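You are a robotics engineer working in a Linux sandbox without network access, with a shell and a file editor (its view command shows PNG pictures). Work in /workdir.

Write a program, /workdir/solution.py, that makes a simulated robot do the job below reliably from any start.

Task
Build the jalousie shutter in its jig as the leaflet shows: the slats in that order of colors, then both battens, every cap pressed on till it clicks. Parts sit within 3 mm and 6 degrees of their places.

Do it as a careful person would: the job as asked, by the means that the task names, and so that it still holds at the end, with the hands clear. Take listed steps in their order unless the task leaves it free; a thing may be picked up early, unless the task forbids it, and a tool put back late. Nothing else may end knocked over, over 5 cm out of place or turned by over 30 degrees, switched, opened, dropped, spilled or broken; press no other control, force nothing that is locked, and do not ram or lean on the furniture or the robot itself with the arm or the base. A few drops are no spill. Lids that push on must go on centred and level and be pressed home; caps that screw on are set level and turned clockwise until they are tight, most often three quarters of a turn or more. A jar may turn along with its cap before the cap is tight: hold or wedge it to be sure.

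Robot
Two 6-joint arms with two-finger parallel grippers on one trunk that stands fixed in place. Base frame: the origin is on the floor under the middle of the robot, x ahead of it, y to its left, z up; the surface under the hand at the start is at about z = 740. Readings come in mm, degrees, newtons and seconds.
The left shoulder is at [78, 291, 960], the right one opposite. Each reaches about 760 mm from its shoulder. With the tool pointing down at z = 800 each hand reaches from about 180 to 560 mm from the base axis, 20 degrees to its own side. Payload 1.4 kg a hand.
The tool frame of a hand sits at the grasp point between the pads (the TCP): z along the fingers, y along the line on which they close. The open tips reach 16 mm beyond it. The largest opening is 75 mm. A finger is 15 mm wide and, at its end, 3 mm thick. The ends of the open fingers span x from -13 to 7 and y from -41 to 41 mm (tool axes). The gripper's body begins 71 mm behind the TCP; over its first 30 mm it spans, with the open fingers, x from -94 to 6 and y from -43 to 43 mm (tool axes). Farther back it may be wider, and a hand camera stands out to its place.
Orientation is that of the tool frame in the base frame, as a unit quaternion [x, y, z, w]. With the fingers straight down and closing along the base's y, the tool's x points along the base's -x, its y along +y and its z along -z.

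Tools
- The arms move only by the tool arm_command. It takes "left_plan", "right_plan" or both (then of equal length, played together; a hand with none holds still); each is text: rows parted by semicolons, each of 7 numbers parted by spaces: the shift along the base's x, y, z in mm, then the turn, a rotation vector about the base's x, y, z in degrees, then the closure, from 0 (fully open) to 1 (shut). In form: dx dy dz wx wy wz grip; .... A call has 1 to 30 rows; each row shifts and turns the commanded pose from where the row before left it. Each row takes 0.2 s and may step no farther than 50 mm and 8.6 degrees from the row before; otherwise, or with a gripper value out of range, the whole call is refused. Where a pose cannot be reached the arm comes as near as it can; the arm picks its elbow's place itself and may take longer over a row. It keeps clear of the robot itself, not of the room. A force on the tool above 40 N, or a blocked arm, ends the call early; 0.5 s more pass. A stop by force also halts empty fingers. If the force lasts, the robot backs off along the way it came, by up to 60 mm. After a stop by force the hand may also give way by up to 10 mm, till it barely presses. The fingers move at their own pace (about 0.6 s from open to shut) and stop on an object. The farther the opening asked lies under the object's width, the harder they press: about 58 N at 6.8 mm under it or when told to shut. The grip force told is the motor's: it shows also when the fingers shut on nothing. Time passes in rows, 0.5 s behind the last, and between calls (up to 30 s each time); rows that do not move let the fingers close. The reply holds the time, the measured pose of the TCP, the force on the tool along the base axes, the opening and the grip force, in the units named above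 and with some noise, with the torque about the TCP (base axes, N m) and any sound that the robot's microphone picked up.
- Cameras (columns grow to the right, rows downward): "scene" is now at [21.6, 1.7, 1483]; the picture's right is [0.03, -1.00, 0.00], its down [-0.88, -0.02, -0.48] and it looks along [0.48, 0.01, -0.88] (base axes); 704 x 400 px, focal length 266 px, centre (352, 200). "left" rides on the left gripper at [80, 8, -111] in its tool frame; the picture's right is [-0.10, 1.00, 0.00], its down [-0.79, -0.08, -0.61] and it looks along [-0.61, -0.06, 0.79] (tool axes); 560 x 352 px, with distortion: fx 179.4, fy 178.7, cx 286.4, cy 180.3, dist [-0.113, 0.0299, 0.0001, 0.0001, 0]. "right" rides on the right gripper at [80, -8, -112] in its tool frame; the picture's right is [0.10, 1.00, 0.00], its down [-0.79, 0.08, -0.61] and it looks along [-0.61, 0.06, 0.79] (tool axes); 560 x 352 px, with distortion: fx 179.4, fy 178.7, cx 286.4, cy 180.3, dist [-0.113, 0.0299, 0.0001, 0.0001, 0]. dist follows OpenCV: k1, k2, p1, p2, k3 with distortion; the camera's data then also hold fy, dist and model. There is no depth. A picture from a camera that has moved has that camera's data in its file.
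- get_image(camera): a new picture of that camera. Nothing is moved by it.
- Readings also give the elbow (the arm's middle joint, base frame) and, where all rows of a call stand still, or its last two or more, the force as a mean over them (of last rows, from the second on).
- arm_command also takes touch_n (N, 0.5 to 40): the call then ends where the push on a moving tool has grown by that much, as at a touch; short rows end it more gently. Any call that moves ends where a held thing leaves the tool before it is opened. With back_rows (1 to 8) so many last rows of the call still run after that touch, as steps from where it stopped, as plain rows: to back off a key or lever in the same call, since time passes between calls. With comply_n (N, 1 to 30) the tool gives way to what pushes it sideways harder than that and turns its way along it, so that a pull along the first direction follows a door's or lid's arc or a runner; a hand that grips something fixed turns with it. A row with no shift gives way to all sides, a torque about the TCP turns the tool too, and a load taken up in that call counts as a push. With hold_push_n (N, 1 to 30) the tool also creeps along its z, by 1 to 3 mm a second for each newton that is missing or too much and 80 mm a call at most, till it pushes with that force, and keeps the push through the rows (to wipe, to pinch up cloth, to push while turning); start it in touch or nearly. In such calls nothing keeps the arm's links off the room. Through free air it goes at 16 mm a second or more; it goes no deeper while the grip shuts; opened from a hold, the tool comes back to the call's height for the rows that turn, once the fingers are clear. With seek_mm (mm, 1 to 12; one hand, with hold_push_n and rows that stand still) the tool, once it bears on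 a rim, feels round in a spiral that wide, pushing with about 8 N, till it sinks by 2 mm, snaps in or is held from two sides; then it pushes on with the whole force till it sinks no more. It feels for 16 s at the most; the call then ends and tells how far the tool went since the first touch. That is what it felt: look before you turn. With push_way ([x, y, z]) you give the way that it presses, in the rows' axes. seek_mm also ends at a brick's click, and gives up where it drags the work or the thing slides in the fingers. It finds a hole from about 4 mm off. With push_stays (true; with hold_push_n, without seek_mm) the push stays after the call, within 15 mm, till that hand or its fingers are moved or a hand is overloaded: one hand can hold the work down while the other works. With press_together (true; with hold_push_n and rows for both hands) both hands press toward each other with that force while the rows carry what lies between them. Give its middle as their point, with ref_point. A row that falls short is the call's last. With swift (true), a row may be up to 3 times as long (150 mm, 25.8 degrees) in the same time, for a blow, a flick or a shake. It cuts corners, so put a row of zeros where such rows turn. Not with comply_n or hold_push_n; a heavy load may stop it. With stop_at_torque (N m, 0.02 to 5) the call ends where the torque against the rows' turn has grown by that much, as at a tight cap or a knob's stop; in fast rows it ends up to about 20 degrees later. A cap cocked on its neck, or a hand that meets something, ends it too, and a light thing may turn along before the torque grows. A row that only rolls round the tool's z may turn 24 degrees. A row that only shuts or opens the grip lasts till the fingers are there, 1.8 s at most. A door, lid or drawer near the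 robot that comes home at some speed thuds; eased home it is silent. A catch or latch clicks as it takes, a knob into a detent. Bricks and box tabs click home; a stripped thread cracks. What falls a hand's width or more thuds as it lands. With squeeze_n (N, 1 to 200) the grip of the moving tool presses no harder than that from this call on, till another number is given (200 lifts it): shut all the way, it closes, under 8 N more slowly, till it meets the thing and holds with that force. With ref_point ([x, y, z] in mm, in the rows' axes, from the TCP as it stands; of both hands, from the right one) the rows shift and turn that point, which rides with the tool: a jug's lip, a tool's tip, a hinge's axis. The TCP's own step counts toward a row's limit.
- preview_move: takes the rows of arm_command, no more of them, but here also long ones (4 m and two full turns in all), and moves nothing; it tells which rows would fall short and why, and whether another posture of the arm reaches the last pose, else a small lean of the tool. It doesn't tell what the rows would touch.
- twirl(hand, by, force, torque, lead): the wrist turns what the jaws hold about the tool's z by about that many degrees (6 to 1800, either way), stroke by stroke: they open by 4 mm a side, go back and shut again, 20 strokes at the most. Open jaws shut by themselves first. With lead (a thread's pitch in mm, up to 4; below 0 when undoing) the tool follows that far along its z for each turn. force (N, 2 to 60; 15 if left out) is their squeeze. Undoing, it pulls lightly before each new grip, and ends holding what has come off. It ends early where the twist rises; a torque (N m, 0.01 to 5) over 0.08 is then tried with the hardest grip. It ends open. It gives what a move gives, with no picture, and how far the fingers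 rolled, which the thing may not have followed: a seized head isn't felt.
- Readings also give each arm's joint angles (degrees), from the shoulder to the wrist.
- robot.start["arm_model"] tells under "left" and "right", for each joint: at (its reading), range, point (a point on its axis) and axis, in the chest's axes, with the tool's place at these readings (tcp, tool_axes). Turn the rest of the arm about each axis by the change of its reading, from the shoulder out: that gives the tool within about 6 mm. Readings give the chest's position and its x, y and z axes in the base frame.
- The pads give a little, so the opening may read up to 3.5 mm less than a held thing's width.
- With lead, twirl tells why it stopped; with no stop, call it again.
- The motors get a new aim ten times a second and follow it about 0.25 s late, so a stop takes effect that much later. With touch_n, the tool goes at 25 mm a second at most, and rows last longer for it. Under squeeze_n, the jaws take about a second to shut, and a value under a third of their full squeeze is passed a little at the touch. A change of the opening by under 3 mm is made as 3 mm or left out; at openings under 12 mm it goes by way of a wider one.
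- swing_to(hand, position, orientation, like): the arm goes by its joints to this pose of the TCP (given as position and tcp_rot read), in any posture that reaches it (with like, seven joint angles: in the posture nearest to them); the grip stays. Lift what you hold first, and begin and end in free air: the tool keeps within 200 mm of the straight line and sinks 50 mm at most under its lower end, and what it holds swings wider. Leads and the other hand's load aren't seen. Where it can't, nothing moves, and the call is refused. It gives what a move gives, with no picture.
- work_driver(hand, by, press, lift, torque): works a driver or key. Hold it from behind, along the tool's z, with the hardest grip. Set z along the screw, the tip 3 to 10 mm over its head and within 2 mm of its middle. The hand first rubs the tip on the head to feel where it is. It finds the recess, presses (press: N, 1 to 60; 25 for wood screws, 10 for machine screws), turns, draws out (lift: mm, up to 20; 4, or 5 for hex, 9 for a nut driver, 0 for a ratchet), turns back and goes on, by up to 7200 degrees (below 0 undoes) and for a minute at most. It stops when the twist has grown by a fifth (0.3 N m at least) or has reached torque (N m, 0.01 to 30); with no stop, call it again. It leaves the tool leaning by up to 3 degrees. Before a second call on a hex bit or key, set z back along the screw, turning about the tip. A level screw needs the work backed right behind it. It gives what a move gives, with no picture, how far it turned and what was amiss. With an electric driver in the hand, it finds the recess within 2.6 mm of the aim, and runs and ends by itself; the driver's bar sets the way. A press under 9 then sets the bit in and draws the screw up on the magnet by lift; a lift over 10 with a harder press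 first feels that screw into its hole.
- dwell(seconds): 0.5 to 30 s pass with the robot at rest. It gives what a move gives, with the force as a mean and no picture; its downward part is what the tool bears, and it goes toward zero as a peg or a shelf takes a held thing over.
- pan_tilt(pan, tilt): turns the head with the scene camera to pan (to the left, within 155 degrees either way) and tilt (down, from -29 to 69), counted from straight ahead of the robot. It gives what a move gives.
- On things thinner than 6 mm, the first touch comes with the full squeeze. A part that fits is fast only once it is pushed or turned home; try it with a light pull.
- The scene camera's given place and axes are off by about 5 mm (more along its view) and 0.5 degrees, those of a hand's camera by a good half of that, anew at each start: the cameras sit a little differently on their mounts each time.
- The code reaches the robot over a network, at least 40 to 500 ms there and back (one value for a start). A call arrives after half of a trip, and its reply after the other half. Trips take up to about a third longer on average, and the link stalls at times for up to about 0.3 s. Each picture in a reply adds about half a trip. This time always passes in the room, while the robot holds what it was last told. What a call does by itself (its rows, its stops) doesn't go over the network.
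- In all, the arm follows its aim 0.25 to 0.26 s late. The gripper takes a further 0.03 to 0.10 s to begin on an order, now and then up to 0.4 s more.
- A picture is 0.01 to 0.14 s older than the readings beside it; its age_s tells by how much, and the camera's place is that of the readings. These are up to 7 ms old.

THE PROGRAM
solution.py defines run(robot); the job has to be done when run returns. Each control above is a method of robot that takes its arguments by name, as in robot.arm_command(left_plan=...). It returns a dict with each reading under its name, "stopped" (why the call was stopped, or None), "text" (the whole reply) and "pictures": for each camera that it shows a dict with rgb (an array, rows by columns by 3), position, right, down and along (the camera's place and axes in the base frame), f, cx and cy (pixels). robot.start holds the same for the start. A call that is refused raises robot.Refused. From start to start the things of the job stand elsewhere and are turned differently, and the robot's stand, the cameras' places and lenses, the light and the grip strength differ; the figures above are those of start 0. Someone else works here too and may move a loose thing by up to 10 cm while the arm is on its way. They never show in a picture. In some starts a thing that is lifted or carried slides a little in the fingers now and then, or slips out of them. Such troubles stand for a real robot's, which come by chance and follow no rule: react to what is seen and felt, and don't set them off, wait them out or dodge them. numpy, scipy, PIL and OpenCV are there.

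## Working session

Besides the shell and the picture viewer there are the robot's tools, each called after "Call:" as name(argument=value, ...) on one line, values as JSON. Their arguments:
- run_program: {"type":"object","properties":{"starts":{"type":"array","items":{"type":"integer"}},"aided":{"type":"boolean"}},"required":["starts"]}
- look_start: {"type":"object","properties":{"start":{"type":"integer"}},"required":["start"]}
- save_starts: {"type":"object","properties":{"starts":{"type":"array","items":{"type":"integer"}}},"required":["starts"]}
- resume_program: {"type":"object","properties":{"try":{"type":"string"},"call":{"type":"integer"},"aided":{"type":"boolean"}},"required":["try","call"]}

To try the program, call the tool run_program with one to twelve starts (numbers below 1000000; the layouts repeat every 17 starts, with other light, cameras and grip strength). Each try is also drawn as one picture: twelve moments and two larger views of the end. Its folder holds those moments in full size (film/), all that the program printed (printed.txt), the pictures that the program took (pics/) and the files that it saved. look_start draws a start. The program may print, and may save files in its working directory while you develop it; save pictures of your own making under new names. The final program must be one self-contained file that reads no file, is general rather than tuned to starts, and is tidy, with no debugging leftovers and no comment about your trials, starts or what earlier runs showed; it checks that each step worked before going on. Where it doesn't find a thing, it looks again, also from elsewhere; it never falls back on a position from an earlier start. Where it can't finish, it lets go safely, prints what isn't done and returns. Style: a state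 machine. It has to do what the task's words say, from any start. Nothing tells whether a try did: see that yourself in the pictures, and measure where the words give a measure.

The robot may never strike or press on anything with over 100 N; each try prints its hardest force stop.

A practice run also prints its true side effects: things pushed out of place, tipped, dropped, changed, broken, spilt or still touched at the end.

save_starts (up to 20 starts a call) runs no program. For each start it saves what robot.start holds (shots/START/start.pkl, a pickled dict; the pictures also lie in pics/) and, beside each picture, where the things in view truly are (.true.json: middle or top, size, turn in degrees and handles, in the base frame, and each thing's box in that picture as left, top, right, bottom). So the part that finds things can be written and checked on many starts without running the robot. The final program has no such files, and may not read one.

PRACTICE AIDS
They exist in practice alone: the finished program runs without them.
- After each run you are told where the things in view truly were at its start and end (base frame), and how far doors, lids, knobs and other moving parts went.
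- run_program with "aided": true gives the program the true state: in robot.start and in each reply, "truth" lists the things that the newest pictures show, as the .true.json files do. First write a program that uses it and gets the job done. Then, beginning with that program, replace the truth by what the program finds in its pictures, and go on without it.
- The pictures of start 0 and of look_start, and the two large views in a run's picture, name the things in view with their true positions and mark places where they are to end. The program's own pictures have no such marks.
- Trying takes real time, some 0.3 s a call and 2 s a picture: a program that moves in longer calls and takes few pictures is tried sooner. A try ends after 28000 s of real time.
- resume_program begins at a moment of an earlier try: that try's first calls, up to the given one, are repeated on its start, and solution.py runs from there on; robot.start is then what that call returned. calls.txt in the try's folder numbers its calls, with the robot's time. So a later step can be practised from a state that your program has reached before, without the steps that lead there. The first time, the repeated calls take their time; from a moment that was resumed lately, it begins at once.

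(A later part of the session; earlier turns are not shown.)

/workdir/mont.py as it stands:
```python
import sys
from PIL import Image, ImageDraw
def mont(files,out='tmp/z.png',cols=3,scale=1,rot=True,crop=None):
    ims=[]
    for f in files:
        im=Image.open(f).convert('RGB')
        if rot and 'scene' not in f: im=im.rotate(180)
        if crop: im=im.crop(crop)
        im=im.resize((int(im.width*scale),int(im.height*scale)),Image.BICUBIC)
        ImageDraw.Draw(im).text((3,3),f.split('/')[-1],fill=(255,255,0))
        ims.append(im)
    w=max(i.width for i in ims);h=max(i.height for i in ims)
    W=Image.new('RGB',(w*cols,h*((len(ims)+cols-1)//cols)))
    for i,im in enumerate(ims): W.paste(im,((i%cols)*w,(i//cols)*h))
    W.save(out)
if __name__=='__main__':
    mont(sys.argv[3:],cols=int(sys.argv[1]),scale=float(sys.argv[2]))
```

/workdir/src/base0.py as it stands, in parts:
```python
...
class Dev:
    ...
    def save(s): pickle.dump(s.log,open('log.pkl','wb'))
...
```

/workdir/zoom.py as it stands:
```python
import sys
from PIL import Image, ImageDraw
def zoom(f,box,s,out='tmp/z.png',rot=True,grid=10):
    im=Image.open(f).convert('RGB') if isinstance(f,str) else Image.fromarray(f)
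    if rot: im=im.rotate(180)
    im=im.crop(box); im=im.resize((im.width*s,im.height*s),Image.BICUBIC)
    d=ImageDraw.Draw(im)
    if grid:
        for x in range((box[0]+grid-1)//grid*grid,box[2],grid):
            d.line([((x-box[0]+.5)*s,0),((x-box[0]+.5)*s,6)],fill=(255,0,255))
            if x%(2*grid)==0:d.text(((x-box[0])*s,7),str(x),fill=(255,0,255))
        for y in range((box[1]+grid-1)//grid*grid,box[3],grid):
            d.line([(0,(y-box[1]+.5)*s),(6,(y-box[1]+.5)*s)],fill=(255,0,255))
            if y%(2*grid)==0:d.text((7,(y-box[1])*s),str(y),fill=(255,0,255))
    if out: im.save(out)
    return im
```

Call:
run_program(starts=[0,1,2,3,4,5,6,7,8,9,10,11], aided=true)

```text
start 0: the program ran to its end; ended at 8 s after 6 calls; force stops 0; side effects: none; picture: runs/007_start0/film.png
truly, at the start (base frame, mm): blue slat middle [510.0, 336.0, 771.0], turned -79.0 degrees; yellow slat middle [481.0, 493.0, 771.0], turned -79.0 degrees; red slat middle [503.0, 375.0, 771.0], turned -79.0 degrees; yellow slat middle [518.0, 297.0, 771.0], turned -79.0 degrees; blue slat middle [488.0, 454.0, 771.0], turned -79.0 degrees; red slat middle [495.0, 415.0, 771.0], turned -79.0 degrees; green batten middle [579.0, -150.0, 744.0], turned -6.0 degrees; green batten middle [600.0, -235.0, 744.0], turned 0.0 degrees; brass dome cap middle [488.0, -429.0, 747.0], turned -158.0 degrees; brass dome cap middle [440.0, -284.0, 747.0], turned 88.0 degrees; brass dome cap middle [265.0, -111.0, 747.0], turned -110.0 degrees; brass dome cap middle [533.0, -291.0, 747.0], turned -156.0 degrees; shutter frame middle [545.0, 80.0, 773.0], turned -90.0 degrees; slat holder middle [499.0, 395.0, 751.0], turned -79.0 degrees
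truly, at the end (base frame, mm): blue slat middle [510.0, 336.0, 771.0], turned -79.0 degrees; yellow slat middle [481.0, 493.0, 771.0], turned -79.0 degrees; red slat middle [503.0, 375.0, 771.0], turned -79.0 degrees; yellow slat middle [518.0, 297.0, 771.0], turned -79.0 degrees; blue slat middle [488.0, 454.0, 771.0], turned -79.0 degrees; red slat middle [495.0, 415.0, 771.0], turned -79.0 degrees; green batten middle [579.0, -150.0, 744.0], turned -6.0 degrees; green batten middle [600.0, -235.0, 744.0], turned 0.0 degrees; brass dome cap middle [488.0, -429.0, 747.0], turned -158.0 degrees; brass dome cap middle [440.0, -284.0, 747.0], turned 88.0 degrees; brass dome cap middle [265.0, -111.0, 747.0], turned -110.0 degrees; brass dome cap middle [533.0, -291.0, 747.0], turned -156.0 degrees; slat holder middle [499.0, 395.0, 751.0], turned -79.0 degrees; yellow fork post middle [600.0, -725.0, 835.0], turned -90.0 degrees; yellow fork post middle [600.0, -785.0, 835.0], turned -90.0 degrees
{'left': (array([27.6, 10.6, 82.7, 86.3, 90.2, 27.1]), array([ 298.3,  153.3, 1024.6])), 'right': (array([-27.7,   4.8, 101.3,  74.1,  90.5, -27.2]), array([ 274.8, -437.4,  973. ]))}

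start 1: the program ran to its end; ended at 6 s after 6 calls; force stops 0; side effects: none; picture: runs/007_start1/film.png
truly, at the start (base frame, mm): blue slat middle [455.0, 443.0, 771.0], turned -69.0 degrees; yellow slat middle [397.0, 592.0, 771.0], turned -69.0 degrees; red slat middle [441.0, 480.0, 771.0], turned -69.0 degrees; yellow slat middle [470.0, 405.0, 771.0], turned -69.0 degrees; blue slat middle [412.0, 554.0, 771.0], turned -69.0 degrees; red slat middle [426.0, 517.0, 771.0], turned -69.0 degrees; green batten middle [620.0, -46.0, 744.0], turned -2.0 degrees; green batten middle [630.0, -134.0, 744.0], turned -176.0 degrees; brass dome cap middle [497.0, -248.0, 747.0], turned -2.0 degrees; brass dome cap middle [540.0, -219.0, 747.0], turned 98.0 degrees; brass dome cap middle [614.0, -216.0, 747.0], turned 29.0 degrees; brass dome cap middle [444.0, -236.0, 747.0], turned 10.0 degrees; shutter frame middle [545.0, 180.0, 773.0], turned -90.0 degrees; slat holder middle [434.0, 498.0, 751.0], turned -69.0 degrees; yellow fork post middle [600.0, -625.0, 835.0], turned -90.0 degrees; yellow fork post middle [600.0, -685.0, 835.0], turned -90.0 degrees
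truly, at the end (base frame, mm): blue slat middle [455.0, 443.0, 771.0], turned -69.0 degrees; yellow slat middle [397.0, 592.0, 771.0], turned -69.0 degrees; red slat middle [441.0, 480.0, 771.0], turned -69.0 degrees; yellow slat middle [470.0, 405.0, 771.0], turned -69.0 degrees; blue slat middle [412.0, 554.0, 771.0], turned -69.0 degrees; red slat middle [426.0, 517.0, 771.0], turned -69.0 degrees; green batten middle [620.0, -46.0, 744.0], turned -2.0 degrees; green batten middle [630.0, -134.0, 744.0], turned -176.0 degrees; brass dome cap middle [497.0, -248.0, 747.0], turned -2.0 degrees; brass dome cap middle [540.0, -219.0, 747.0], turned 98.0 degrees; brass dome cap middle [614.0, -216.0, 747.0], turned 29.0 degrees; brass dome cap middle [444.0, -236.0, 747.0], turned 10.0 degrees; slat holder middle [434.0, 498.0, 751.0], turned -69.0 degrees; yellow fork post middle [600.0, -625.0, 835.0], turned -90.0 degrees; yellow fork post middle [600.0, -685.0, 835.0], turned -90.0 degrees; post holder middle [600.0, -715.0, 758.0], turned -90.0 degrees
{'left': (array([10. ,  5.7, 87.9, 86.1, 89.5,  9.4]), array([ 307.3,  247.8, 1026.9])), 'right': (array([-19.2,   5.8, 100.8,  73.9,  90.5, -18.7]), array([ 295.5, -398.6,  970.2]))}

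start 2: the program ran to its end; ended at 8 s after 6 calls; force stops 0; side effects: none; picture: runs/007_start2/film.png
truly, at the start (base frame, mm): blue slat middle [484.0, 327.0, 771.0], turned -101.0 degrees; yellow slat middle [513.0, 484.0, 771.0], turned -101.0 degrees; red slat middle [491.0, 366.0, 771.0], turned -101.0 degrees; yellow slat middle [477.0, 288.0, 771.0], turned -101.0 degrees; blue slat middle [506.0, 445.0, 771.0], turned -101.0 degrees; red slat middle [499.0, 405.0, 771.0], turned -101.0 degrees; green batten middle [540.0, -298.0, 744.0], turned 171.0 degrees; green batten middle [673.0, -221.0, 744.0], turned -180.0 degrees; brass dome cap middle [412.0, -204.0, 747.0], turned 105.0 degrees; brass dome cap middle [616.0, -389.0, 747.0], turned -56.0 degrees; brass dome cap middle [353.0, -80.0, 747.0], turned -165.0 degrees; brass dome cap middle [433.0, -139.0, 747.0], turned -177.0 degrees; shutter frame middle [545.0, 80.0, 773.0], turned -90.0 degrees; slat holder middle [495.0, 386.0, 751.0], turned -101.0 degrees
truly, at the end (base frame, mm): blue slat middle [484.0, 327.0, 771.0], turned -101.0 degrees; yellow slat middle [513.0, 484.0, 771.0], turned -101.0 degrees; red slat middle [491.0, 366.0, 771.0], turned -101.0 degrees; yellow slat middle [477.0, 288.0, 771.0], turned -101.0 degrees; blue slat middle [506.0, 445.0, 771.0], turned -101.0 degrees; red slat middle [499.0, 405.0, 771.0], turned -101.0 degrees; green batten middle [540.0, -298.0, 744.0], turned 171.0 degrees; green batten middle [673.0, -221.0, 744.0], turned -180.0 degrees; brass dome cap middle [412.0, -204.0, 747.0], turned 105.0 degrees; brass dome cap middle [616.0, -389.0, 747.0], turned -56.0 degrees; brass dome cap middle [353.0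, -80.0, 747.0], turned -165.0 degrees; brass dome cap middle [433.0, -139.0, 747.0], turned -177.0 degrees; slat holder middle [495.0, 386.0, 751.0], turned -101.0 degrees; yellow fork post middle [600.0, -725.0, 835.0], turned -90.0 degrees; yellow fork post middle [600.0, -785.0, 835.0], turned -90.0 degrees
{'left': (array([27.4,  9.3, 95.8, 74.4, 90.3, 26.8]), array([297.8, 155.1, 973.8])), 'right': (array([30.8, 15.1, 88.7, 75.7, 89.8, 30.3]), array([ 310.5, -124.7,  974.1]))}

start 3: the program ran to its end; ended at 8 s after 6 calls; force stops 0; side effects: none; picture: runs/007_start3/film.png
truly, at the start (base frame, mm): blue slat middle [446.0, 404.0, 771.0], turned -101.0 degrees; yellow slat middle [476.0, 561.0, 771.0], turned -101.0 degrees; red slat middle [454.0, 443.0, 771.0], turned -101.0 degrees; yellow slat middle [439.0, 364.0, 771.0], turned -101.0 degrees; blue slat middle [468.0, 522.0, 771.0], turned -101.0 degrees; red slat middle [461.0, 482.0, 771.0], turned -101.0 degrees; green batten middle [628.0, -76.0, 744.0], turned 3.0 degrees; green batten middle [535.0, -160.0, 744.0], turned -2.0 degrees; brass dome cap middle [547.0, -259.0, 747.0], turned 142.0 degrees; brass dome cap middle [773.0, -267.0, 747.0], turned 26.0 degrees; brass dome cap middle [328.0, -125.0, 747.0], turned -122.0 degrees; brass dome cap middle [767.0, -178.0, 747.0], turned 177.0 degrees; shutter frame middle [595.0, 130.0, 773.0], turned -90.0 degrees; slat holder middle [457.0, 463.0, 751.0], turned -101.0 degrees
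truly, at the end (base frame, mm): blue slat middle [446.0, 404.0, 771.0], turned -101.0 degrees; yellow slat middle [476.0, 561.0, 771.0], turned -101.0 degrees; red slat middle [454.0, 443.0, 771.0], turned -101.0 degrees; yellow slat middle [439.0, 364.0, 771.0], turned -101.0 degrees; blue slat middle [468.0, 522.0, 771.0], turned -101.0 degrees; red slat middle [461.0, 482.0, 771.0], turned -101.0 degrees; green batten middle [628.0, -76.0, 744.0], turned 3.0 degrees; green batten middle [535.0, -160.0, 744.0], turned -2.0 degrees; brass dome cap middle [547.0, -259.0, 747.0], turned 142.0 degrees; brass dome cap middle [773.0, -267.0, 747.0], turned 26.0 degrees; brass dome cap middle [328.0, -125.0, 747.0], turned -122.0 degrees; brass dome cap middle [767.0, -178.0, 747.0], turned 177.0 degrees; slat holder middle [457.0, 463.0, 751.0], turned -101.0 degrees; yellow fork post middle [650.0, -675.0, 835.0], turned -90.0 degrees
{'left': (array([24.8,  5.1, 92.9, 81.6, 90.3, 24.2]), array([ 285.6,  176.9, 1007.6])), 'right': (array([-23.8,   5.4, 101.1,  74. ,  90.5, -23.2]), array([ 285. , -419.8,  970.8]))}

start 4: the program ran to its end; ended at 8 s after 6 calls; force stops 0; side effects: none; picture: runs/007_start4/film.png
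truly, at the start (base frame, mm): blue slat middle [423.0, 426.0, 771.0], turned -127.0 degrees; yellow slat middle [520.0, 553.0, 771.0], turned -127.0 degrees; red slat middle [447.0, 458.0, 771.0], turned -127.0 degrees; yellow slat middle [399.0, 395.0, 771.0], turned -127.0 degrees; blue slat middle [496.0, 522.0, 771.0], turned -127.0 degrees; red slat middle [472.0, 490.0, 771.0], turned -127.0 degrees; green batten middle [381.0, -308.0, 744.0], turned -178.0 degrees; green batten middle [429.0, -130.0, 744.0], turned 179.0 degrees; brass dome cap middle [628.0, -338.0, 747.0], turned -180.0 degrees; brass dome cap middle [751.0, -140.0, 747.0], turned -138.0 degrees; brass dome cap middle [574.0, -198.0, 747.0], turned -137.0 degrees; brass dome cap middle [375.0, -9.0, 747.0], turned 62.0 degrees; shutter frame middle [595.0, 130.0, 773.0], turned -90.0 degrees; slat holder middle [459.0, 474.0, 751.0], turned -127.0 degrees
truly, at the end (base frame, mm): blue slat middle [423.0, 426.0, 771.0], turned -127.0 degrees; yellow slat middle [520.0, 553.0, 771.0], turned -127.0 degrees; red slat middle [447.0, 458.0, 771.0], turned -127.0 degrees; yellow slat middle [399.0, 395.0, 771.0], turned -127.0 degrees; blue slat middle [496.0, 522.0, 771.0], turned -127.0 degrees; red slat middle [472.0, 490.0, 771.0], turned -127.0 degrees; green batten middle [381.0, -308.0, 744.0], turned -178.0 degrees; green batten middle [429.0, -130.0, 744.0], turned 179.0 degrees; brass dome cap middle [628.0, -338.0, 747.0], turned -180.0 degrees; brass dome cap middle [751.0, -140.0, 747.0], turned -138.0 degrees; brass dome cap middle [574.0, -198.0, 747.0], turned -137.0 degrees; slat holder middle [459.0, 474.0, 751.0], turned -127.0 degrees; yellow fork post middle [650.0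, -675.0, 835.0], turned -90.0 degrees
{'left': (array([23.6,  3.8, 89.5, 86.3, 90.5, 23.1]), array([ 279.8,  186.3, 1028.4])), 'right': (array([34.3, 21.3, 80.5, 77.7, 90.1, 33.7]), array([322.4, -92.3, 973.8]))}

start 5: the program ran to its end; ended at 8 s after 6 calls; force stops 0; side effects: none; picture: runs/007_start5/film.png
truly, at the start (base frame, mm): blue slat middle [508.0, 323.0, 771.0], turned -77.0 degrees; yellow slat middle [471.0, 479.0, 771.0], turned -77.0 degrees; red slat middle [499.0, 362.0, 771.0], turned -77.0 degrees; yellow slat middle [517.0, 284.0, 771.0], turned -77.0 degrees; blue slat middle [481.0, 440.0, 771.0], turned -77.0 degrees; red slat middle [490.0, 401.0, 771.0], turned -77.0 degrees; green batten middle [548.0, -175.0, 744.0], turned 171.0 degrees; green batten middle [697.0, -286.0, 744.0], turned -175.0 degrees; brass dome cap middle [591.0, -397.0, 747.0], turned -122.0 degrees; brass dome cap middle [627.0, -456.0, 747.0], turned 86.0 degrees; brass dome cap middle [544.0, -408.0, 747.0], turned 21.0 degrees; brass dome cap middle [669.0, -384.0, 747.0], turned 29.0 degrees; slat holder middle [494.0, 381.0, 751.0], turned -77.0 degrees; shutter frame middle [595.0, 30.0, 773.0], turned -90.0 degrees
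truly, at the end (base frame, mm): blue slat middle [508.0, 323.0, 771.0], turned -77.0 degrees; yellow slat middle [471.0, 479.0, 771.0], turned -77.0 degrees; red slat middle [499.0, 362.0, 771.0], turned -77.0 degrees; yellow slat middle [517.0, 284.0, 771.0], turned -77.0 degrees; blue slat middle [481.0, 440.0, 771.0], turned -77.0 degrees; red slat middle [490.0, 401.0, 771.0], turned -77.0 degrees; green batten middle [548.0, -175.0, 744.0], turned 171.0 degrees; green batten middle [697.0, -286.0, 744.0], turned -175.0 degrees; brass dome cap middle [591.0, -397.0, 747.0], turned -122.0 degrees; brass dome cap middle [627.0, -456.0, 747.0], turned 86.0 degrees; brass dome cap middle [544.0, -408.0, 747.0], turned 21.0 degrees; brass dome cap middle [669.0, -384.0, 747.0], turned 29.0 degrees; slat holder middle [494.0, 381.0, 751.0], turned -77.0 degrees
{'left': (array([28.3, 10.9, 93.9, 74.7, 90.3, 27.8]), array([301.8, 147.1, 973.8])), 'right': (array([-33.3,   4.8, 101.2,  74.2,  90.5, -32.6]), array([ 260.3, -461.9,  973.3]))}

start 6: the program ran to its end; ended at 9 s after 6 calls; force stops 0; side effects: none; picture: runs/007_start6/film.png
truly, at the start (base frame, mm): blue slat middle [503.0, 231.0, 771.0], turned -79.0 degrees; yellow slat middle [473.0, 388.0, 771.0], turned -79.0 degrees; red slat middle [495.0, 271.0, 771.0], turned -79.0 degrees; yellow slat middle [511.0, 192.0, 771.0], turned -79.0 degrees; blue slat middle [480.0, 349.0, 771.0], turned -79.0 degrees; red slat middle [488.0, 310.0, 771.0], turned -79.0 degrees; green batten middle [609.0, -254.0, 744.0], turned 0.0 degrees; green batten middle [536.0, -315.0, 744.0], turned -1.0 degrees; brass dome cap middle [418.0, -389.0, 747.0], turned 72.0 degrees; brass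 dome cap middle [401.0, -101.0, 747.0], turned 85.0 degrees; brass dome cap middle [522.0, -388.0, 747.0], turned 58.0 degrees; shutter frame middle [545.0, -20.0, 773.0], turned -90.0 degrees; slat holder middle [492.0, 290.0, 751.0], turned -79.0 degrees
truly, at the end (base frame, mm): blue slat middle [503.0, 231.0, 771.0], turned -79.0 degrees; yellow slat middle [473.0, 388.0, 771.0], turned -79.0 degrees; red slat middle [495.0, 271.0, 771.0], turned -79.0 degrees; yellow slat middle [511.0, 192.0, 771.0], turned -79.0 degrees; blue slat middle [480.0, 349.0, 771.0], turned -79.0 degrees; red slat middle [488.0, 310.0, 771.0], turned -79.0 degrees; green batten middle [609.0, -254.0, 744.0], turned 0.0 degrees; green batten middle [536.0, -315.0, 744.0], turned -1.0 degrees; brass dome cap middle [418.0, -389.0, 747.0], turned 72.0 degrees; brass dome cap middle [401.0, -101.0, 747.0], turned 85.0 degrees; brass dome cap middle [522.0, -388.0, 747.0], turned 58.0 degrees; slat holder middle [492.0, 290.0, 751.0], turned -79.0 degrees
{'left': (array([-34. ,   4.8,  88.9,  86.2,  90.5, -33.6]), array([ 256.5,  463.7, 1027. ])), 'right': (array([27.6,  9.7, 95.5, 74.5, 89.6, 27.2]), array([ 297.1, -152. ,  973.8]))}

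start 7: the program ran to its end; ended at 7 s after 6 calls; force stops 0; side effects: none; picture: runs/007_start7/film.png
truly, at the start (base frame, mm): blue slat middle [391.0, 206.0, 771.0], turned -127.0 degrees; yellow slat middle [488.0, 333.0, 771.0], turned -127.0 degrees; red slat middle [416.0, 237.0, 771.0], turned -127.0 degrees; yellow slat middle [367.0, 174.0, 771.0], turned -127.0 degrees; blue slat middle [464.0, 301.0, 771.0], turned -127.0 degrees; red slat middle [440.0, 269.0, 771.0], turned -127.0 degrees; green batten middle [587.0, -317.0, 744.0], turned -5.0 degrees; green batten middle [441.0, -448.0, 744.0], turned -9.0 degrees; brass dome cap middle [460.0, -564.0, 747.0], turned 65.0 degrees; brass dome cap middle [671.0, -414.0, 747.0], turned -39.0 degrees; slat holder middle [428.0, 253.0, 751.0], turned -127.0 degrees; shutter frame middle [595.0, -70.0, 773.0], turned -90.0 degrees
truly, at the end (base frame, mm): blue slat middle [391.0, 206.0, 771.0], turned -127.0 degrees; yellow slat middle [488.0, 333.0, 771.0], turned -127.0 degrees; red slat middle [416.0, 237.0, 771.0], turned -127.0 degrees; yellow slat middle [367.0, 174.0, 771.0], turned -127.0 degrees; blue slat middle [464.0, 301.0, 771.0], turned -127.0 degrees; red slat middle [440.0, 269.0, 771.0], turned -127.0 degrees; green batten middle [587.0, -317.0, 744.0], turned -5.0 degrees; green batten middle [441.0, -448.0, 744.0], turned -9.0 degrees; brass dome cap middle [460.0, -564.0, 747.0], turned 65.0 degrees; brass dome cap middle [792.0, -322.0, 747.0], turned 16.0 degrees; brass dome cap middle [671.0, -414.0, 747.0], turned -39.0 degrees; brass dome cap middle [558.0, -252.0, 747.0], turned -174.0 degrees; slat holder middle [428.0, 253.0, 751.0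], turned -127.0 degrees
{'left': (array([33.1, 19.3, 83.3, 77.1, 89.6, 32.5]), array([317.6, 102.6, 974. ])), 'right': (array([-39.1,   3.7, 102.5,  74. ,  90.4, -38.6]), array([ 238.8, -482.4,  973. ]))}

start 8: the program ran to its end; ended at 9 s after 6 calls; force stops 0; side effects: none; picture: runs/007_start8/film.png
truly, at the start (base frame, mm): blue slat middle [545.0, 359.0, 771.0], turned -103.0 degrees; yellow slat middle [580.0, 515.0, 771.0], turned -103.0 degrees; red slat middle [554.0, 398.0, 771.0], turned -103.0 degrees; yellow slat middle [536.0, 320.0, 771.0], turned -103.0 degrees; blue slat middle [571.0, 476.0, 771.0], turned -103.0 degrees; red slat middle [563.0, 437.0, 771.0], turned -103.0 degrees; green batten middle [660.0, -173.0, 744.0], turned -2.0 degrees; green batten middle [668.0, -309.0, 744.0], turned 22.0 degrees; brass dome cap middle [355.0, -200.0, 747.0], turned -159.0 degrees; brass dome cap middle [292.0, -320.0, 747.0], turned -150.0 degrees; brass dome cap middle [295.0, -77.0, 747.0], turned 88.0 degrees; brass dome cap middle [460.0, -341.0, 747.0], turned 77.0 degrees; shutter frame middle [545.0, 80.0, 773.0], turned -90.0 degrees; slat holder middle [558.0, 417.0, 751.0], turned -103.0 degrees
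truly, at the end (base frame, mm): blue slat middle [545.0, 359.0, 771.0], turned -103.0 degrees; yellow slat middle [580.0, 515.0, 771.0], turned -103.0 degrees; red slat middle [554.0, 398.0, 771.0], turned -103.0 degrees; yellow slat middle [536.0, 320.0, 771.0], turned -103.0 degrees; blue slat middle [571.0, 476.0, 771.0], turned -103.0 degrees; red slat middle [563.0, 437.0, 771.0], turned -103.0 degrees; green batten middle [660.0, -173.0, 744.0], turned -2.0 degrees; green batten middle [668.0, -309.0, 744.0], turned 22.0 degrees; brass dome cap middle [355.0, -200.0, 747.0], turned -159.0 degrees; brass dome cap middle [292.0, -320.0, 747.0], turned -150.0 degrees; brass dome cap middle [295.0, -77.0, 747.0], turned 88.0 degrees; brass dome cap middle [460.0, -341.0, 747.0], turned 77.0 degrees; slat holder middle [558.0, 417.0, 751.0], turned -103.0 degrees; yellow fork post middle [600.0, -725.0, 835.0], turned -90.0 degrees; yellow fork post middle [600.0, -785.0, 835.0], turned -90.0 degrees
{'left': (array([-38.4,   4.2,  94.9,  80.8,  90.4, -37.9]), array([ 243.3,  481.5, 1003.7])), 'right': (array([43.7, 16.1, 87.5, 76. , 90.1, 43.2]), array([267.3, -61.1, 973.7]))}

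start 9: the program ran to its end; ended at 6 s after 6 calls; force stops 0; side effects: none; picture: runs/007_start9/film.png
truly, at the start (base frame, mm): blue slat middle [461.0, 226.0, 771.0], turned -109.0 degrees; yellow slat middle [513.0, 377.0, 771.0], turned -109.0 degrees; red slat middle [474.0, 264.0, 771.0], turned -109.0 degrees; yellow slat middle [448.0, 188.0, 771.0], turned -109.0 degrees; blue slat middle [500.0, 339.0, 771.0], turned -109.0 degrees; red slat middle [487.0, 301.0, 771.0], turned -109.0 degrees; green batten middle [454.0, -53.0, 744.0], turned -92.0 degrees; green batten middle [697.0, -294.0, 744.0], turned 6.0 degrees; brass dome cap middle [573.0, -478.0, 747.0], turned -127.0 degrees; brass dome cap middle [492.0, -270.0, 747.0], turned -147.0 degrees; brass dome cap middle [756.0, -379.0, 747.0], turned 20.0 degrees; slat holder middle [481.0, 283.0, 751.0], turned -109.0 degrees
truly, at the end (base frame, mm): blue slat middle [461.0, 226.0, 771.0], turned -109.0 degrees; yellow slat middle [513.0, 377.0, 771.0], turned -109.0 degrees; red slat middle [474.0, 264.0, 771.0], turned -109.0 degrees; yellow slat middle [448.0, 188.0, 771.0], turned -109.0 degrees; blue slat middle [500.0, 339.0, 771.0], turned -109.0 degrees; red slat middle [487.0, 301.0, 771.0], turned -109.0 degrees; green batten middle [454.0, -53.0, 744.0], turned -92.0 degrees; green batten middle [697.0, -294.0, 744.0], turned 6.0 degrees; brass dome cap middle [573.0, -478.0, 747.0], turned -127.0 degrees; brass dome cap middle [492.0, -270.0, 747.0], turned -147.0 degrees; brass dome cap middle [626.0, -210.0, 747.0], turned -63.0 degrees; brass dome cap middle [756.0, -379.0, 747.0], turned 20.0 degrees; slat holder middle [481.0, 283.0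, 751.0], turned -109.0 degrees
{'left': (array([-34.8,   4.7, 101.5,  73.6,  90.3, -34.4]), array([257.7, 468.3, 972.1])), 'right': (array([-31.9,   4.9, 100.9,  74.8,  90.5, -31.3]), array([ 263.3, -455.4,  974.5]))}

start 10: the program ran to its end; ended at 7 s after 6 calls; force stops 0; side effects: none; picture: runs/007_start10/film.png
truly, at the start (base frame, mm): blue slat middle [463.0, 342.0, 771.0], turned -113.0 degrees; yellow slat middle [525.0, 489.0, 771.0], turned -113.0 degrees; red slat middle [478.0, 378.0, 771.0], turned -113.0 degrees; yellow slat middle [447.0, 305.0, 771.0], turned -113.0 degrees; blue slat middle [509.0, 452.0, 771.0], turned -113.0 degrees; red slat middle [494.0, 415.0, 771.0], turned -113.0 degrees; green batten middle [488.0, -152.0, 744.0], turned 3.0 degrees; green batten middle [667.0, -218.0, 744.0], turned -179.0 degrees; brass dome cap middle [425.0, -424.0, 747.0], turned -160.0 degrees; brass dome cap middle [540.0, -348.0, 747.0], turned -6.0 degrees; brass dome cap middle [612.0, -314.0, 747.0], turned 119.0 degrees; brass dome cap middle [340.0, -300.0, 747.0], turned -44.0 degrees; shutter frame middle [545.0, 80.0, 773.0], turned -90.0 degrees; slat holder middle [486.0, 397.0, 751.0], turned -113.0 degrees
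truly, at the end (base frame, mm): blue slat middle [463.0, 342.0, 771.0], turned -113.0 degrees; yellow slat middle [525.0, 489.0, 771.0], turned -113.0 degrees; red slat middle [478.0, 378.0, 771.0], turned -113.0 degrees; yellow slat middle [447.0, 305.0, 771.0], turned -113.0 degrees; blue slat middle [509.0, 452.0, 771.0], turned -113.0 degrees; red slat middle [494.0, 415.0, 771.0], turned -113.0 degrees; green batten middle [488.0, -152.0, 744.0], turned 3.0 degrees; green batten middle [667.0, -218.0, 744.0], turned -179.0 degrees; brass dome cap middle [425.0, -424.0, 747.0], turned -160.0 degrees; brass dome cap middle [540.0, -348.0, 747.0], turned -6.0 degrees; brass dome cap middle [612.0, -314.0, 747.0], turned 119.0 degrees; brass dome cap middle [340.0, -300.0, 747.0], turned -44.0 degrees; slat holder middle [486.0, 397.0, 751.0], turned -113.0 degrees; yellow fork post middle [600.0, -725.0, 835.0], turned -90.0 degrees; yellow fork post middle [600.0, -785.0, 835.0], turned -90.0 degrees
{'left': (array([27.6, 10.7, 82.9, 86. , 89.5, 27. ]), array([ 298.2,  151.3, 1023.8])), 'right': (array([-28.8,   5.3, 100.7,  74.5,  90.4, -28.2]), array([ 273.4, -442.4,  973. ]))}

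start 11: the program ran to its end; ended at 7 s after 6 calls; force stops 0; side effects: none; picture: runs/007_start11/film.png
truly, at the start (base frame, mm): blue slat middle [392.0, 436.0, 771.0], turned -96.0 degrees; yellow slat middle [409.0, 595.0, 771.0], turned -96.0 degrees; red slat middle [396.0, 476.0, 771.0], turned -96.0 degrees; yellow slat middle [388.0, 396.0, 771.0], turned -96.0 degrees; blue slat middle [404.0, 555.0, 771.0], turned -96.0 degrees; red slat middle [400.0, 516.0, 771.0], turned -96.0 degrees; green batten middle [704.0, -19.0, 744.0], turned 3.0 degrees; green batten middle [499.0, -319.0, 744.0], turned -86.0 degrees; brass dome cap middle [535.0, -95.0, 747.0], turned -2.0 degrees; brass dome cap middle [351.0, -273.0, 747.0], turned 92.0 degrees; brass dome cap middle [559.0, -172.0, 747.0], turned -96.0 degrees; brass dome cap middle [439.0, -142.0, 747.0], turned -12.0 degrees; slat holder middle [398.0, 496.0, 751.0], turned -96.0 degrees; shutter frame middle [545.0, 180.0, 773.0], turned -90.0 degrees; yellow fork post middle [600.0, -625.0, 835.0], turned -90.0 degrees; yellow fork post middle [600.0, -685.0, 835.0], turned -90.0 degrees
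truly, at the end (base frame, mm): blue slat middle [392.0, 436.0, 771.0], turned -96.0 degrees; yellow slat middle [409.0, 595.0, 771.0], turned -96.0 degrees; red slat middle [396.0, 476.0, 771.0], turned -96.0 degrees; yellow slat middle [388.0, 396.0, 771.0], turned -96.0 degrees; blue slat middle [404.0, 555.0, 771.0], turned -96.0 degrees; red slat middle [400.0, 516.0, 771.0], turned -96.0 degrees; green batten middle [704.0, -19.0, 744.0], turned 3.0 degrees; green batten middle [499.0, -319.0, 744.0], turned -86.0 degrees; brass dome cap middle [535.0, -95.0, 747.0], turned -2.0 degrees; brass dome cap middle [351.0, -273.0, 747.0], turned 92.0 degrees; brass dome cap middle [559.0, -172.0, 747.0], turned -96.0 degrees; brass dome cap middle [439.0, -142.0, 747.0], turned -12.0 degrees; slat holder middle [398.0, 496.0, 751.0], turned -96.0 degrees; yellow fork post middle [600.0, -625.0, 835.0], turned -90.0 degrees; yellow fork post middle [600.0, -685.0, 835.0], turned -90.0 degrees; post holder middle [600.0, -715.0, 758.0], turned -90.0 degrees
{'left': (array([  4.5,  -1.8, 107.8,  73.6,  90.1,   4. ]), array([280.6, 279.8, 973.1])), 'right': (array([-18.8,   6.2, 100.8,  73.6,  90.5, -18.2]), array([ 297.5, -397. ,  968.7]))}
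```

Call:
run_program(starts=[12,13,14,15,16], aided=true)

```text
start 12: the program ran to its end; ended at 8 s after 6 calls; force stops 0; side effects: none; picture: runs/008_start12/film.png
truly, at the start (base frame, mm): blue slat middle [466.0, 290.0, 771.0], turned -100.0 degrees; yellow slat middle [494.0, 447.0, 771.0], turned -100.0 degrees; red slat middle [473.0, 329.0, 771.0], turned -100.0 degrees; yellow slat middle [459.0, 250.0, 771.0], turned -100.0 degrees; blue slat middle [487.0, 408.0, 771.0], turned -100.0 degrees; red slat middle [480.0, 369.0, 771.0], turned -100.0 degrees; green batten middle [594.0, -232.0, 744.0], turned -3.0 degrees; green batten middle [465.0, -478.0, 744.0], turned 83.0 degrees; brass dome cap middle [641.0, -284.0, 747.0], turned 121.0 degrees; brass dome cap middle [323.0, -299.0, 747.0], turned 33.0 degrees; brass dome cap middle [309.0, -170.0, 747.0], turned -170.0 degrees; brass dome cap middle [376.0, -97.0, 747.0], turned -142.0 degrees; shutter frame middle [545.0, 30.0, 773.0], turned -90.0 degrees; slat holder middle [477.0, 349.0, 751.0], turned -100.0 degrees
truly, at the end (base frame, mm): blue slat middle [466.0, 290.0, 771.0], turned -100.0 degrees; yellow slat middle [494.0, 447.0, 771.0], turned -100.0 degrees; red slat middle [473.0, 329.0, 771.0], turned -100.0 degrees; yellow slat middle [459.0, 250.0, 771.0], turned -100.0 degrees; blue slat middle [487.0, 408.0, 771.0], turned -100.0 degrees; red slat middle [480.0, 369.0, 771.0], turned -100.0 degrees; green batten middle [594.0, -232.0, 744.0], turned -3.0 degrees; green batten middle [465.0, -478.0, 744.0], turned 83.0 degrees; brass dome cap middle [641.0, -284.0, 747.0], turned 121.0 degrees; brass dome cap middle [323.0, -299.0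, 747.0], turned 33.0 degrees; brass dome cap middle [309.0, -170.0, 747.0], turned -170.0 degrees; slat holder middle [477.0, 349.0, 751.0], turned -100.0 degrees; yellow fork post middle [600.0, -775.0, 835.0], turned -90.0 degrees
{'left': (array([32.9, 18.8, 83.8, 76.9, 89.4, 32.2]), array([316.9, 104.1, 974.3])), 'right': (array([28. , 10.4, 94.6, 74.6, 89.6, 27.5]), array([ 299.4, -148.6,  973.9]))}

start 13: the program ran to its end; ended at 8 s after 6 calls; force stops 0; side effects: none; picture: runs/008_start13/film.png
truly, at the start (base frame, mm): blue slat middle [433.0, 368.0, 771.0], turned -120.0 degrees; yellow slat middle [513.0, 506.0, 771.0], turned -120.0 degrees; red slat middle [453.0, 402.0, 771.0], turned -120.0 degrees; yellow slat middle [413.0, 333.0, 771.0], turned -120.0 degrees; blue slat middle [493.0, 471.0, 771.0], turned -120.0 degrees; red slat middle [473.0, 437.0, 771.0], turned -120.0 degrees; green batten middle [558.0, -186.0, 744.0], turned 1.0 degrees; green batten middle [483.0, -284.0, 744.0], turned 1.0 degrees; brass dome cap middle [319.0, -41.0, 747.0], turned 3.0 degrees; brass dome cap middle [597.0, -375.0, 747.0], turned -167.0 degrees; brass dome cap middle [328.0, -112.0, 747.0], turned 44.0 degrees; brass dome cap middle [446.0, -379.0, 747.0], turned -91.0 degrees; shutter frame middle [545.0, 80.0, 773.0], turned -90.0 degrees; slat holder middle [463.0, 419.0, 751.0], turned -120.0 degrees
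truly, at the end (base frame, mm): blue slat middle [433.0, 368.0, 771.0], turned -120.0 degrees; yellow slat middle [513.0, 506.0, 771.0], turned -120.0 degrees; red slat middle [453.0, 402.0, 771.0], turned -120.0 degrees; yellow slat middle [413.0, 333.0, 771.0], turned -120.0 degrees; blue slat middle [493.0, 471.0, 771.0], turned -120.0 degrees; red slat middle [473.0, 437.0, 771.0], turned -120.0 degrees; green batten middle [558.0, -186.0, 744.0], turned 1.0 degrees; green batten middle [483.0, -284.0, 744.0], turned 1.0 degrees; brass dome cap middle [319.0, -41.0, 747.0], turned 3.0 degrees; brass dome cap middle [597.0, -375.0, 747.0], turned -167.0 degrees; brass dome cap middle [328.0, -112.0, 747.0], turned 44.0 degrees; brass dome cap middle [446.0, -379.0, 747.0], turned -91.0 degrees; slat holder middle [463.0, 419.0, 751.0], turned -120.0 degrees; yellow fork post middle [600.0, -725.0, 835.0], turned -90.0 degrees; yellow fork post middle [600.0, -785.0, 835.0], turned -90.0 degrees
{'left': (array([27.7,  9.8, 95.2, 74.5, 89.5, 27.1]), array([298.1, 151. , 973.9])), 'right': (array([31.4, 16.3, 87.1, 76.1, 89.6, 30.8]), array([ 312.8, -118.1,  974.3]))}

start 14: the program ran to its end; ended at 7 s after 6 calls; force stops 0; side effects: none; picture: runs/008_start14/film.png
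truly, at the start (base frame, mm): blue slat middle [516.0, 359.0, 771.0], turned -85.0 degrees; yellow slat middle [502.0, 519.0, 771.0], turned -85.0 degrees; red slat middle [513.0, 399.0, 771.0], turned -85.0 degrees; yellow slat middle [519.0, 319.0, 771.0], turned -85.0 degrees; blue slat middle [506.0, 479.0, 771.0], turned -85.0 degrees; red slat middle [509.0, 439.0, 771.0], turned -85.0 degrees; green batten middle [585.0, -145.0, 744.0], turned 0.0 degrees; green batten middle [485.0, -230.0, 744.0], turned -2.0 degrees; brass dome cap middle [504.0, -104.0, 747.0], turned 72.0 degrees; brass dome cap middle [398.0, -286.0, 747.0], turned 11.0 degrees; brass dome cap middle [591.0, -104.0, 747.0], turned 162.0 degrees; brass dome cap middle [535.0, -314.0, 747.0], turned -148.0 degrees; slat holder middle [511.0, 419.0, 751.0], turned -85.0 degrees
truly, at the end (base frame, mm): blue slat middle [516.0, 359.0, 771.0], turned -85.0 degrees; yellow slat middle [502.0, 519.0, 771.0], turned -85.0 degrees; red slat middle [513.0, 399.0, 771.0], turned -85.0 degrees; yellow slat middle [519.0, 319.0, 771.0], turned -85.0 degrees; blue slat middle [506.0, 479.0, 771.0], turned -85.0 degrees; red slat middle [509.0, 439.0, 771.0], turned -85.0 degrees; green batten middle [585.0, -145.0, 744.0], turned 0.0 degrees; green batten middle [485.0, -230.0, 744.0], turned -2.0 degrees; brass dome cap middle [398.0, -286.0, 747.0], turned 11.0 degrees; brass dome cap middle [535.0, -314.0, 747.0], turned -148.0 degrees; slat holder middle [511.0, 419.0, 751.0], turned -85.0 degrees; yellow fork post middle [600.0, -725.0, 835.0], turned -90.0 degrees; yellow fork post middle [600.0, -785.0, 835.0], turned -90.0 degrees
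{'left': (array([-40.1,   4.9,  93.3,  81.9,  90.4, -39.7]), array([ 239.6,  489.4, 1007.4])), 'right': (array([-26.9,   5. , 101.5,  73.7,  90.4, -26.3]), array([ 277.7, -433.5,  971.1]))}

start 15: the program ran to its end; ended at 7 s after 6 calls; force stops 0; side effects: none; picture: runs/008_start15/film.png
truly, at the start (base frame, mm): blue slat middle [515.0, 318.0, 771.0], turned -91.0 degrees; yellow slat middle [517.0, 478.0, 771.0], turned -91.0 degrees; red slat middle [515.0, 358.0, 771.0], turned -91.0 degrees; yellow slat middle [515.0, 278.0, 771.0], turned -91.0 degrees; blue slat middle [516.0, 438.0, 771.0], turned -91.0 degrees; red slat middle [516.0, 398.0, 771.0], turned -91.0 degrees; green batten middle [589.0, -181.0, 744.0], turned 4.0 degrees; green batten middle [641.0, -248.0, 744.0], turned 3.0 degrees; brass dome cap middle [365.0, -36.0, 747.0], turned 40.0 degrees; brass dome cap middle [374.0, -316.0, 747.0], turned 38.0 degrees; brass dome cap middle [396.0, -230.0, 747.0], turned 40.0 degrees; brass dome cap middle [431.0, -232.0, 747.0], turned 1.0 degrees; slat holder middle [516.0, 378.0, 751.0], turned -91.0 degrees; shutter frame middle [595.0, 30.0, 773.0], turned -90.0 degrees
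truly, at the end (base frame, mm): blue slat middle [515.0, 318.0, 771.0], turned -91.0 degrees; yellow slat middle [517.0, 478.0, 771.0], turned -91.0 degrees; red slat middle [515.0, 358.0, 771.0], turned -91.0 degrees; yellow slat middle [515.0, 278.0, 771.0], turned -91.0 degrees; blue slat middle [516.0, 438.0, 771.0], turned -91.0 degrees; red slat middle [516.0, 398.0, 771.0], turned -91.0 degrees; green batten middle [589.0, -181.0, 744.0], turned 4.0 degrees; green batten middle [641.0, -248.0, 744.0], turned 3.0 degrees; brass dome cap middle [365.0, -36.0, 747.0], turned 40.0 degrees; brass dome cap middle [374.0, -316.0, 747.0], turned 38.0 degrees; brass dome cap middle [396.0, -230.0, 747.0], turned 40.0 degrees; brass dome cap middle [431.0, -232.0, 747.0], turned 1.0 degrees; slat holder middle [516.0, 378.0, 751.0], turned -91.0 degrees
{'left': (array([-36.2,   5.2, 100.9,  74.3,  90.5, -35.8]), array([252.7, 474.6, 972.9])), 'right': (array([31.8, 17. , 86.3, 76.4, 90.2, 31.3]), array([ 314.2, -116.1,  974.1]))}

start 16: the program ran to its end; ended at 9 s after 6 calls; force stops 0; side effects: none; picture: runs/008_start16/film.png
truly, at the start (base frame, mm): blue slat middle [459.0, 305.0, 771.0], turned -96.0 degrees; yellow slat middle [475.0, 464.0, 771.0], turned -96.0 degrees; red slat middle [463.0, 344.0, 771.0], turned -96.0 degrees; yellow slat middle [455.0, 265.0, 771.0], turned -96.0 degrees; blue slat middle [471.0, 424.0, 771.0], turned -96.0 degrees; red slat middle [467.0, 384.0, 771.0], turned -96.0 degrees; green batten middle [744.0, -195.0, 744.0], turned -1.0 degrees; green batten middle [550.0, -292.0, 744.0], turned -172.0 degrees; brass dome cap middle [581.0, -446.0, 747.0], turned -20.0 degrees; brass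 dome cap middle [413.0, -394.0, 747.0], turned 104.0 degrees; brass dome cap middle [511.0, -411.0, 747.0], turned 136.0 degrees; brass dome cap middle [362.0, -71.0, 747.0], turned -29.0 degrees; slat holder middle [465.0, 364.0, 751.0], turned -96.0 degrees; shutter frame middle [595.0, 30.0, 773.0], turned -90.0 degrees
truly, at the end (base frame, mm): blue slat middle [459.0, 305.0, 771.0], turned -96.0 degrees; yellow slat middle [475.0, 464.0, 771.0], turned -96.0 degrees; red slat middle [463.0, 344.0, 771.0], turned -96.0 degrees; yellow slat middle [455.0, 265.0, 771.0], turned -96.0 degrees; blue slat middle [471.0, 424.0, 771.0], turned -96.0 degrees; red slat middle [467.0, 384.0, 771.0], turned -96.0 degrees; green batten middle [744.0, -195.0, 744.0], turned -1.0 degrees; green batten middle [550.0, -292.0, 744.0], turned -172.0 degrees; brass dome cap middle [581.0, -446.0, 747.0], turned -20.0 degrees; brass dome cap middle [413.0, -394.0, 747.0], turned 104.0 degrees; brass dome cap middle [511.0, -411.0, 747.0], turned 136.0 degrees; slat holder middle [465.0, 364.0, 751.0], turned -96.0 degrees
{'left': (array([29.3, 13.1, 83.1, 83.4, 89.6, 28.6]), array([ 304.4,  137. , 1010.1])), 'right': (array([28.1, 11.1, 84.3, 84.3, 89.5, 27.7]), array([ 298.8, -147.6, 1015.4]))}
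```

```bash
cd /workdir; ls runs | tr '\n' ' '; python3 mont.py 3 0.9 $(for s in 0 1 3 4 7 9 11 12 14 15 16 6; do ls runs/00[78]_start$s/pics/*scene.png | tail -1; done)
```

```text
002_start1 004_start0 005_start0 006_start0 007_start0 007_start1 007_start10 007_start11 007_start2 007_start3 007_start4 007_start5 007_start6 007_start7 007_start8 007_start9 008_start12 008_start13 008_start14 008_start15 008_start16 
```

View /workdir/tmp/z.png

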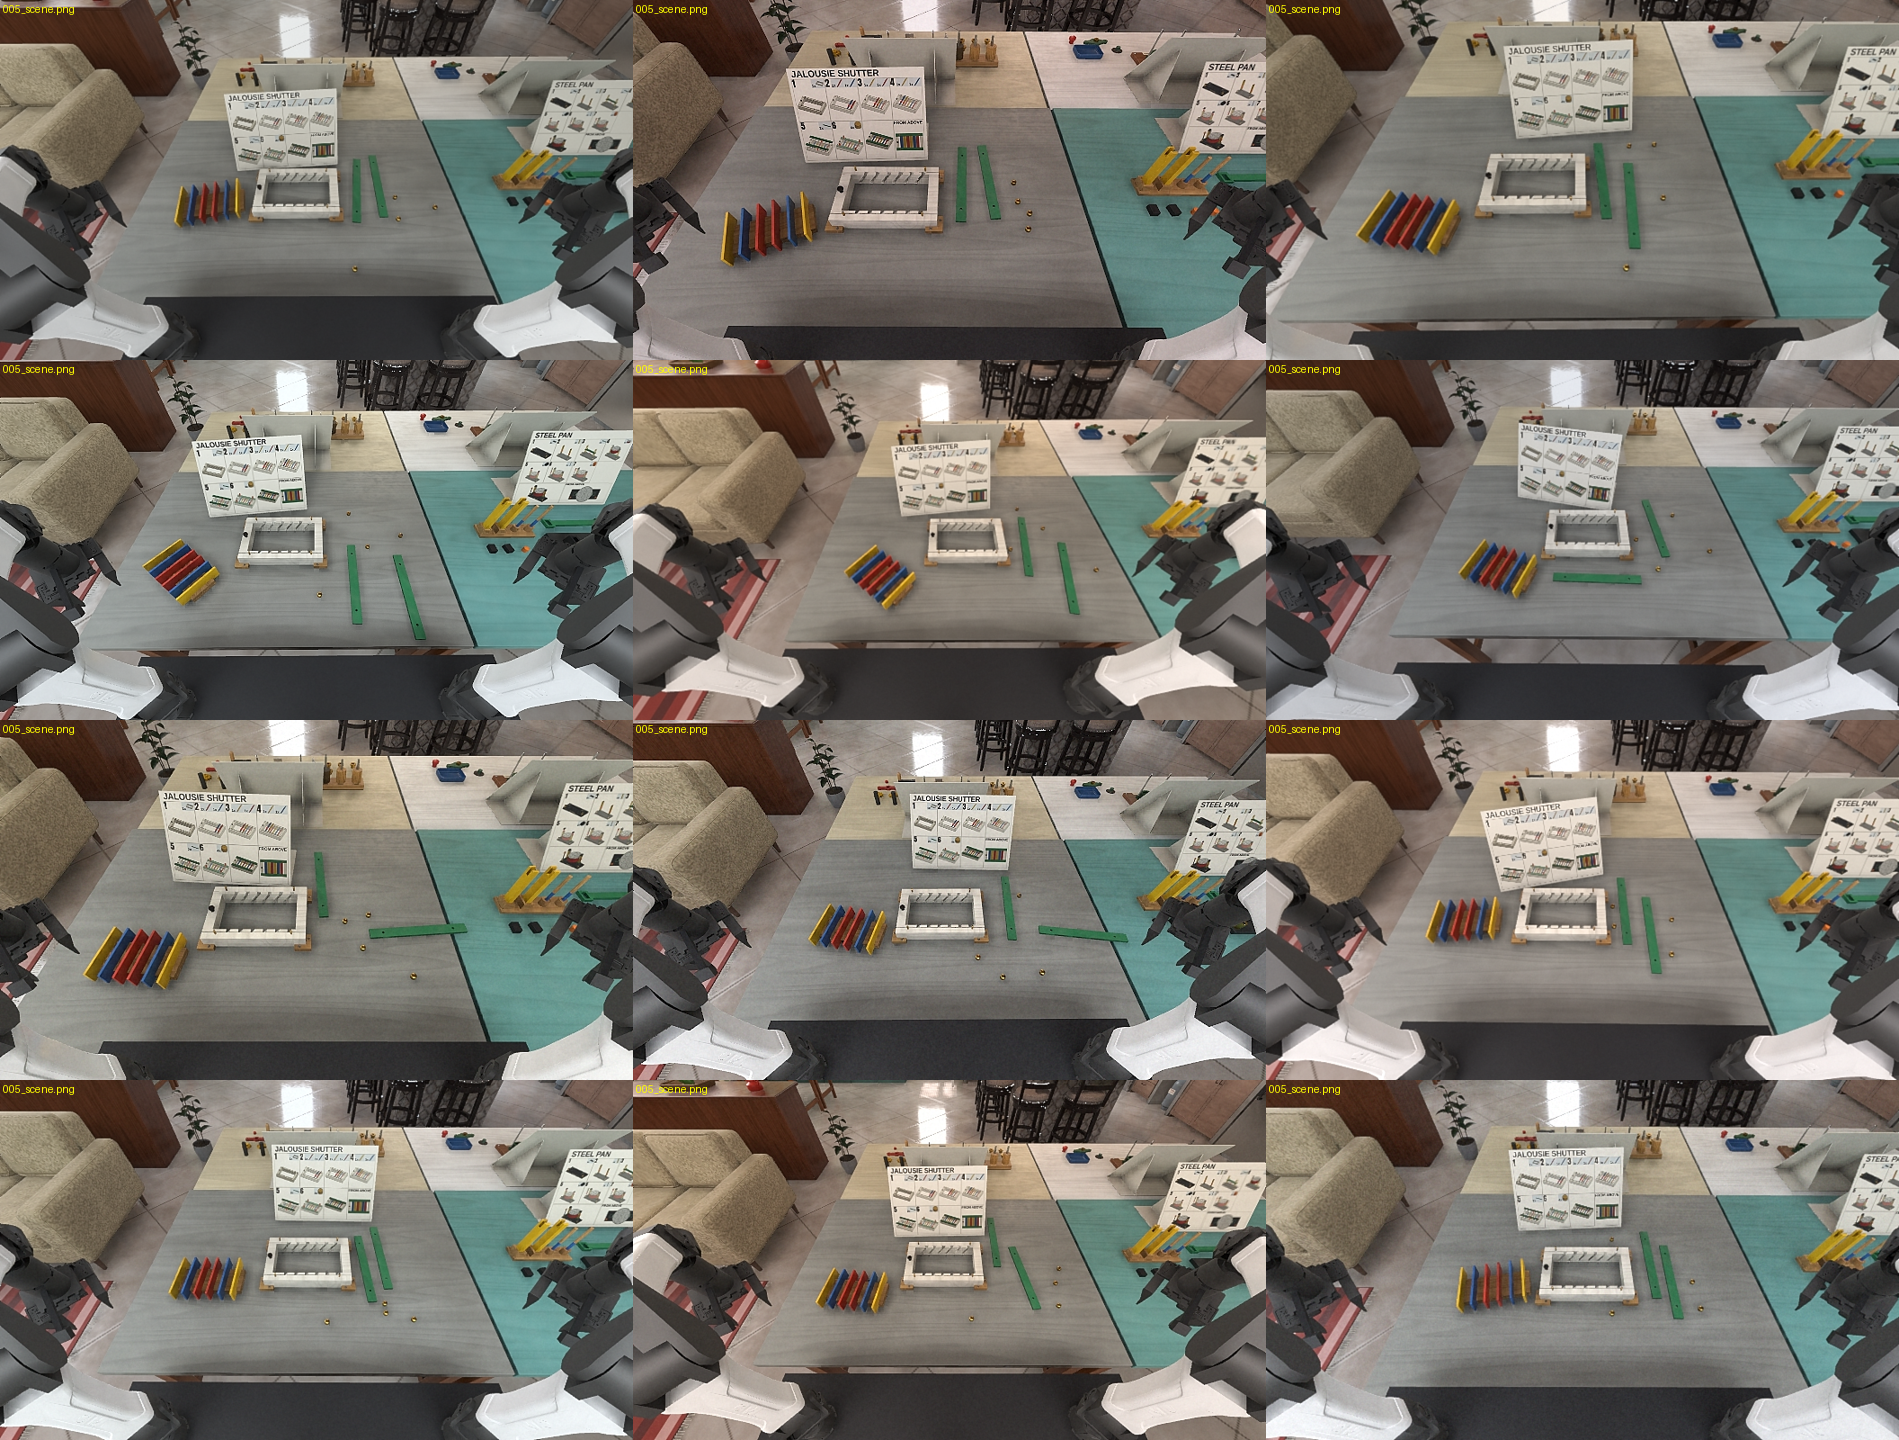

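```bash
cd /workdir; cat > tmp/common.py <<'E'
import pickle,sys,glob,time
def load_src(*fs):
    return ''.join(open(f'/workdir/src/{f}.py').read() for f in fs)
def survey_log(s):
    return pickle.load(open(glob.glob(f'/workdir/runs/00[78]_start{s}/log.pkl')[0],'rb'))
E
python3 - <<'E'
import sys; sys.path.insert(0,'tmp')
from common import *
for s in range(17):
    L=survey_log(s); r=[l for l in L if l['name']=='get_image'][0]['r']
    T=r['truth']
    print(s,[ (t['name'][:7],t['centre'],t['yaw'])+((t['size'],t['tilt']) if s==0 else ()) for t in T if t['name'][:4] in('leaf','shut') and t['centre'][1]>-400],[t['centre'][:2] for t in T if 'cap' in t['name']] if s in(6,9) else '')
print(set(t['name'] for t in T))
E
```

```text
0 [] 
1 [] 
2 [] 
3 [] 
4 [] 
5 [] 
6 [] [[418.0, -389.0], [401.0, -101.0], [522.0, -388.0]]
7 [] 
8 [] 
9 [] [[573.0, -478.0], [492.0, -270.0], [756.0, -379.0]]
10 [] 
11 [] 
12 [] 
13 [] 
14 [] 
15 [] 
16 [] 
{'green batten', 'blue slat', 'slat holder', 'yellow slat', 'brass dome cap', 'red slat'}
```

```bash
cd /workdir; python3 - <<'E'
from zoom import zoom
from PIL import Image
a=zoom('runs/007_start0/pics/005_scene.png',(235,85,395,205),6,out=None,rot=False)
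b=zoom('runs/007_start6/pics/005_scene.png',(265,65,425,205),6,out=None,rot=False)
W=Image.new('RGB',(1920,840)); W.paste(a,(0,0)); W.paste(b,(960,0)); W.save('tmp/z.png')
E
```

```text
(no output)
```

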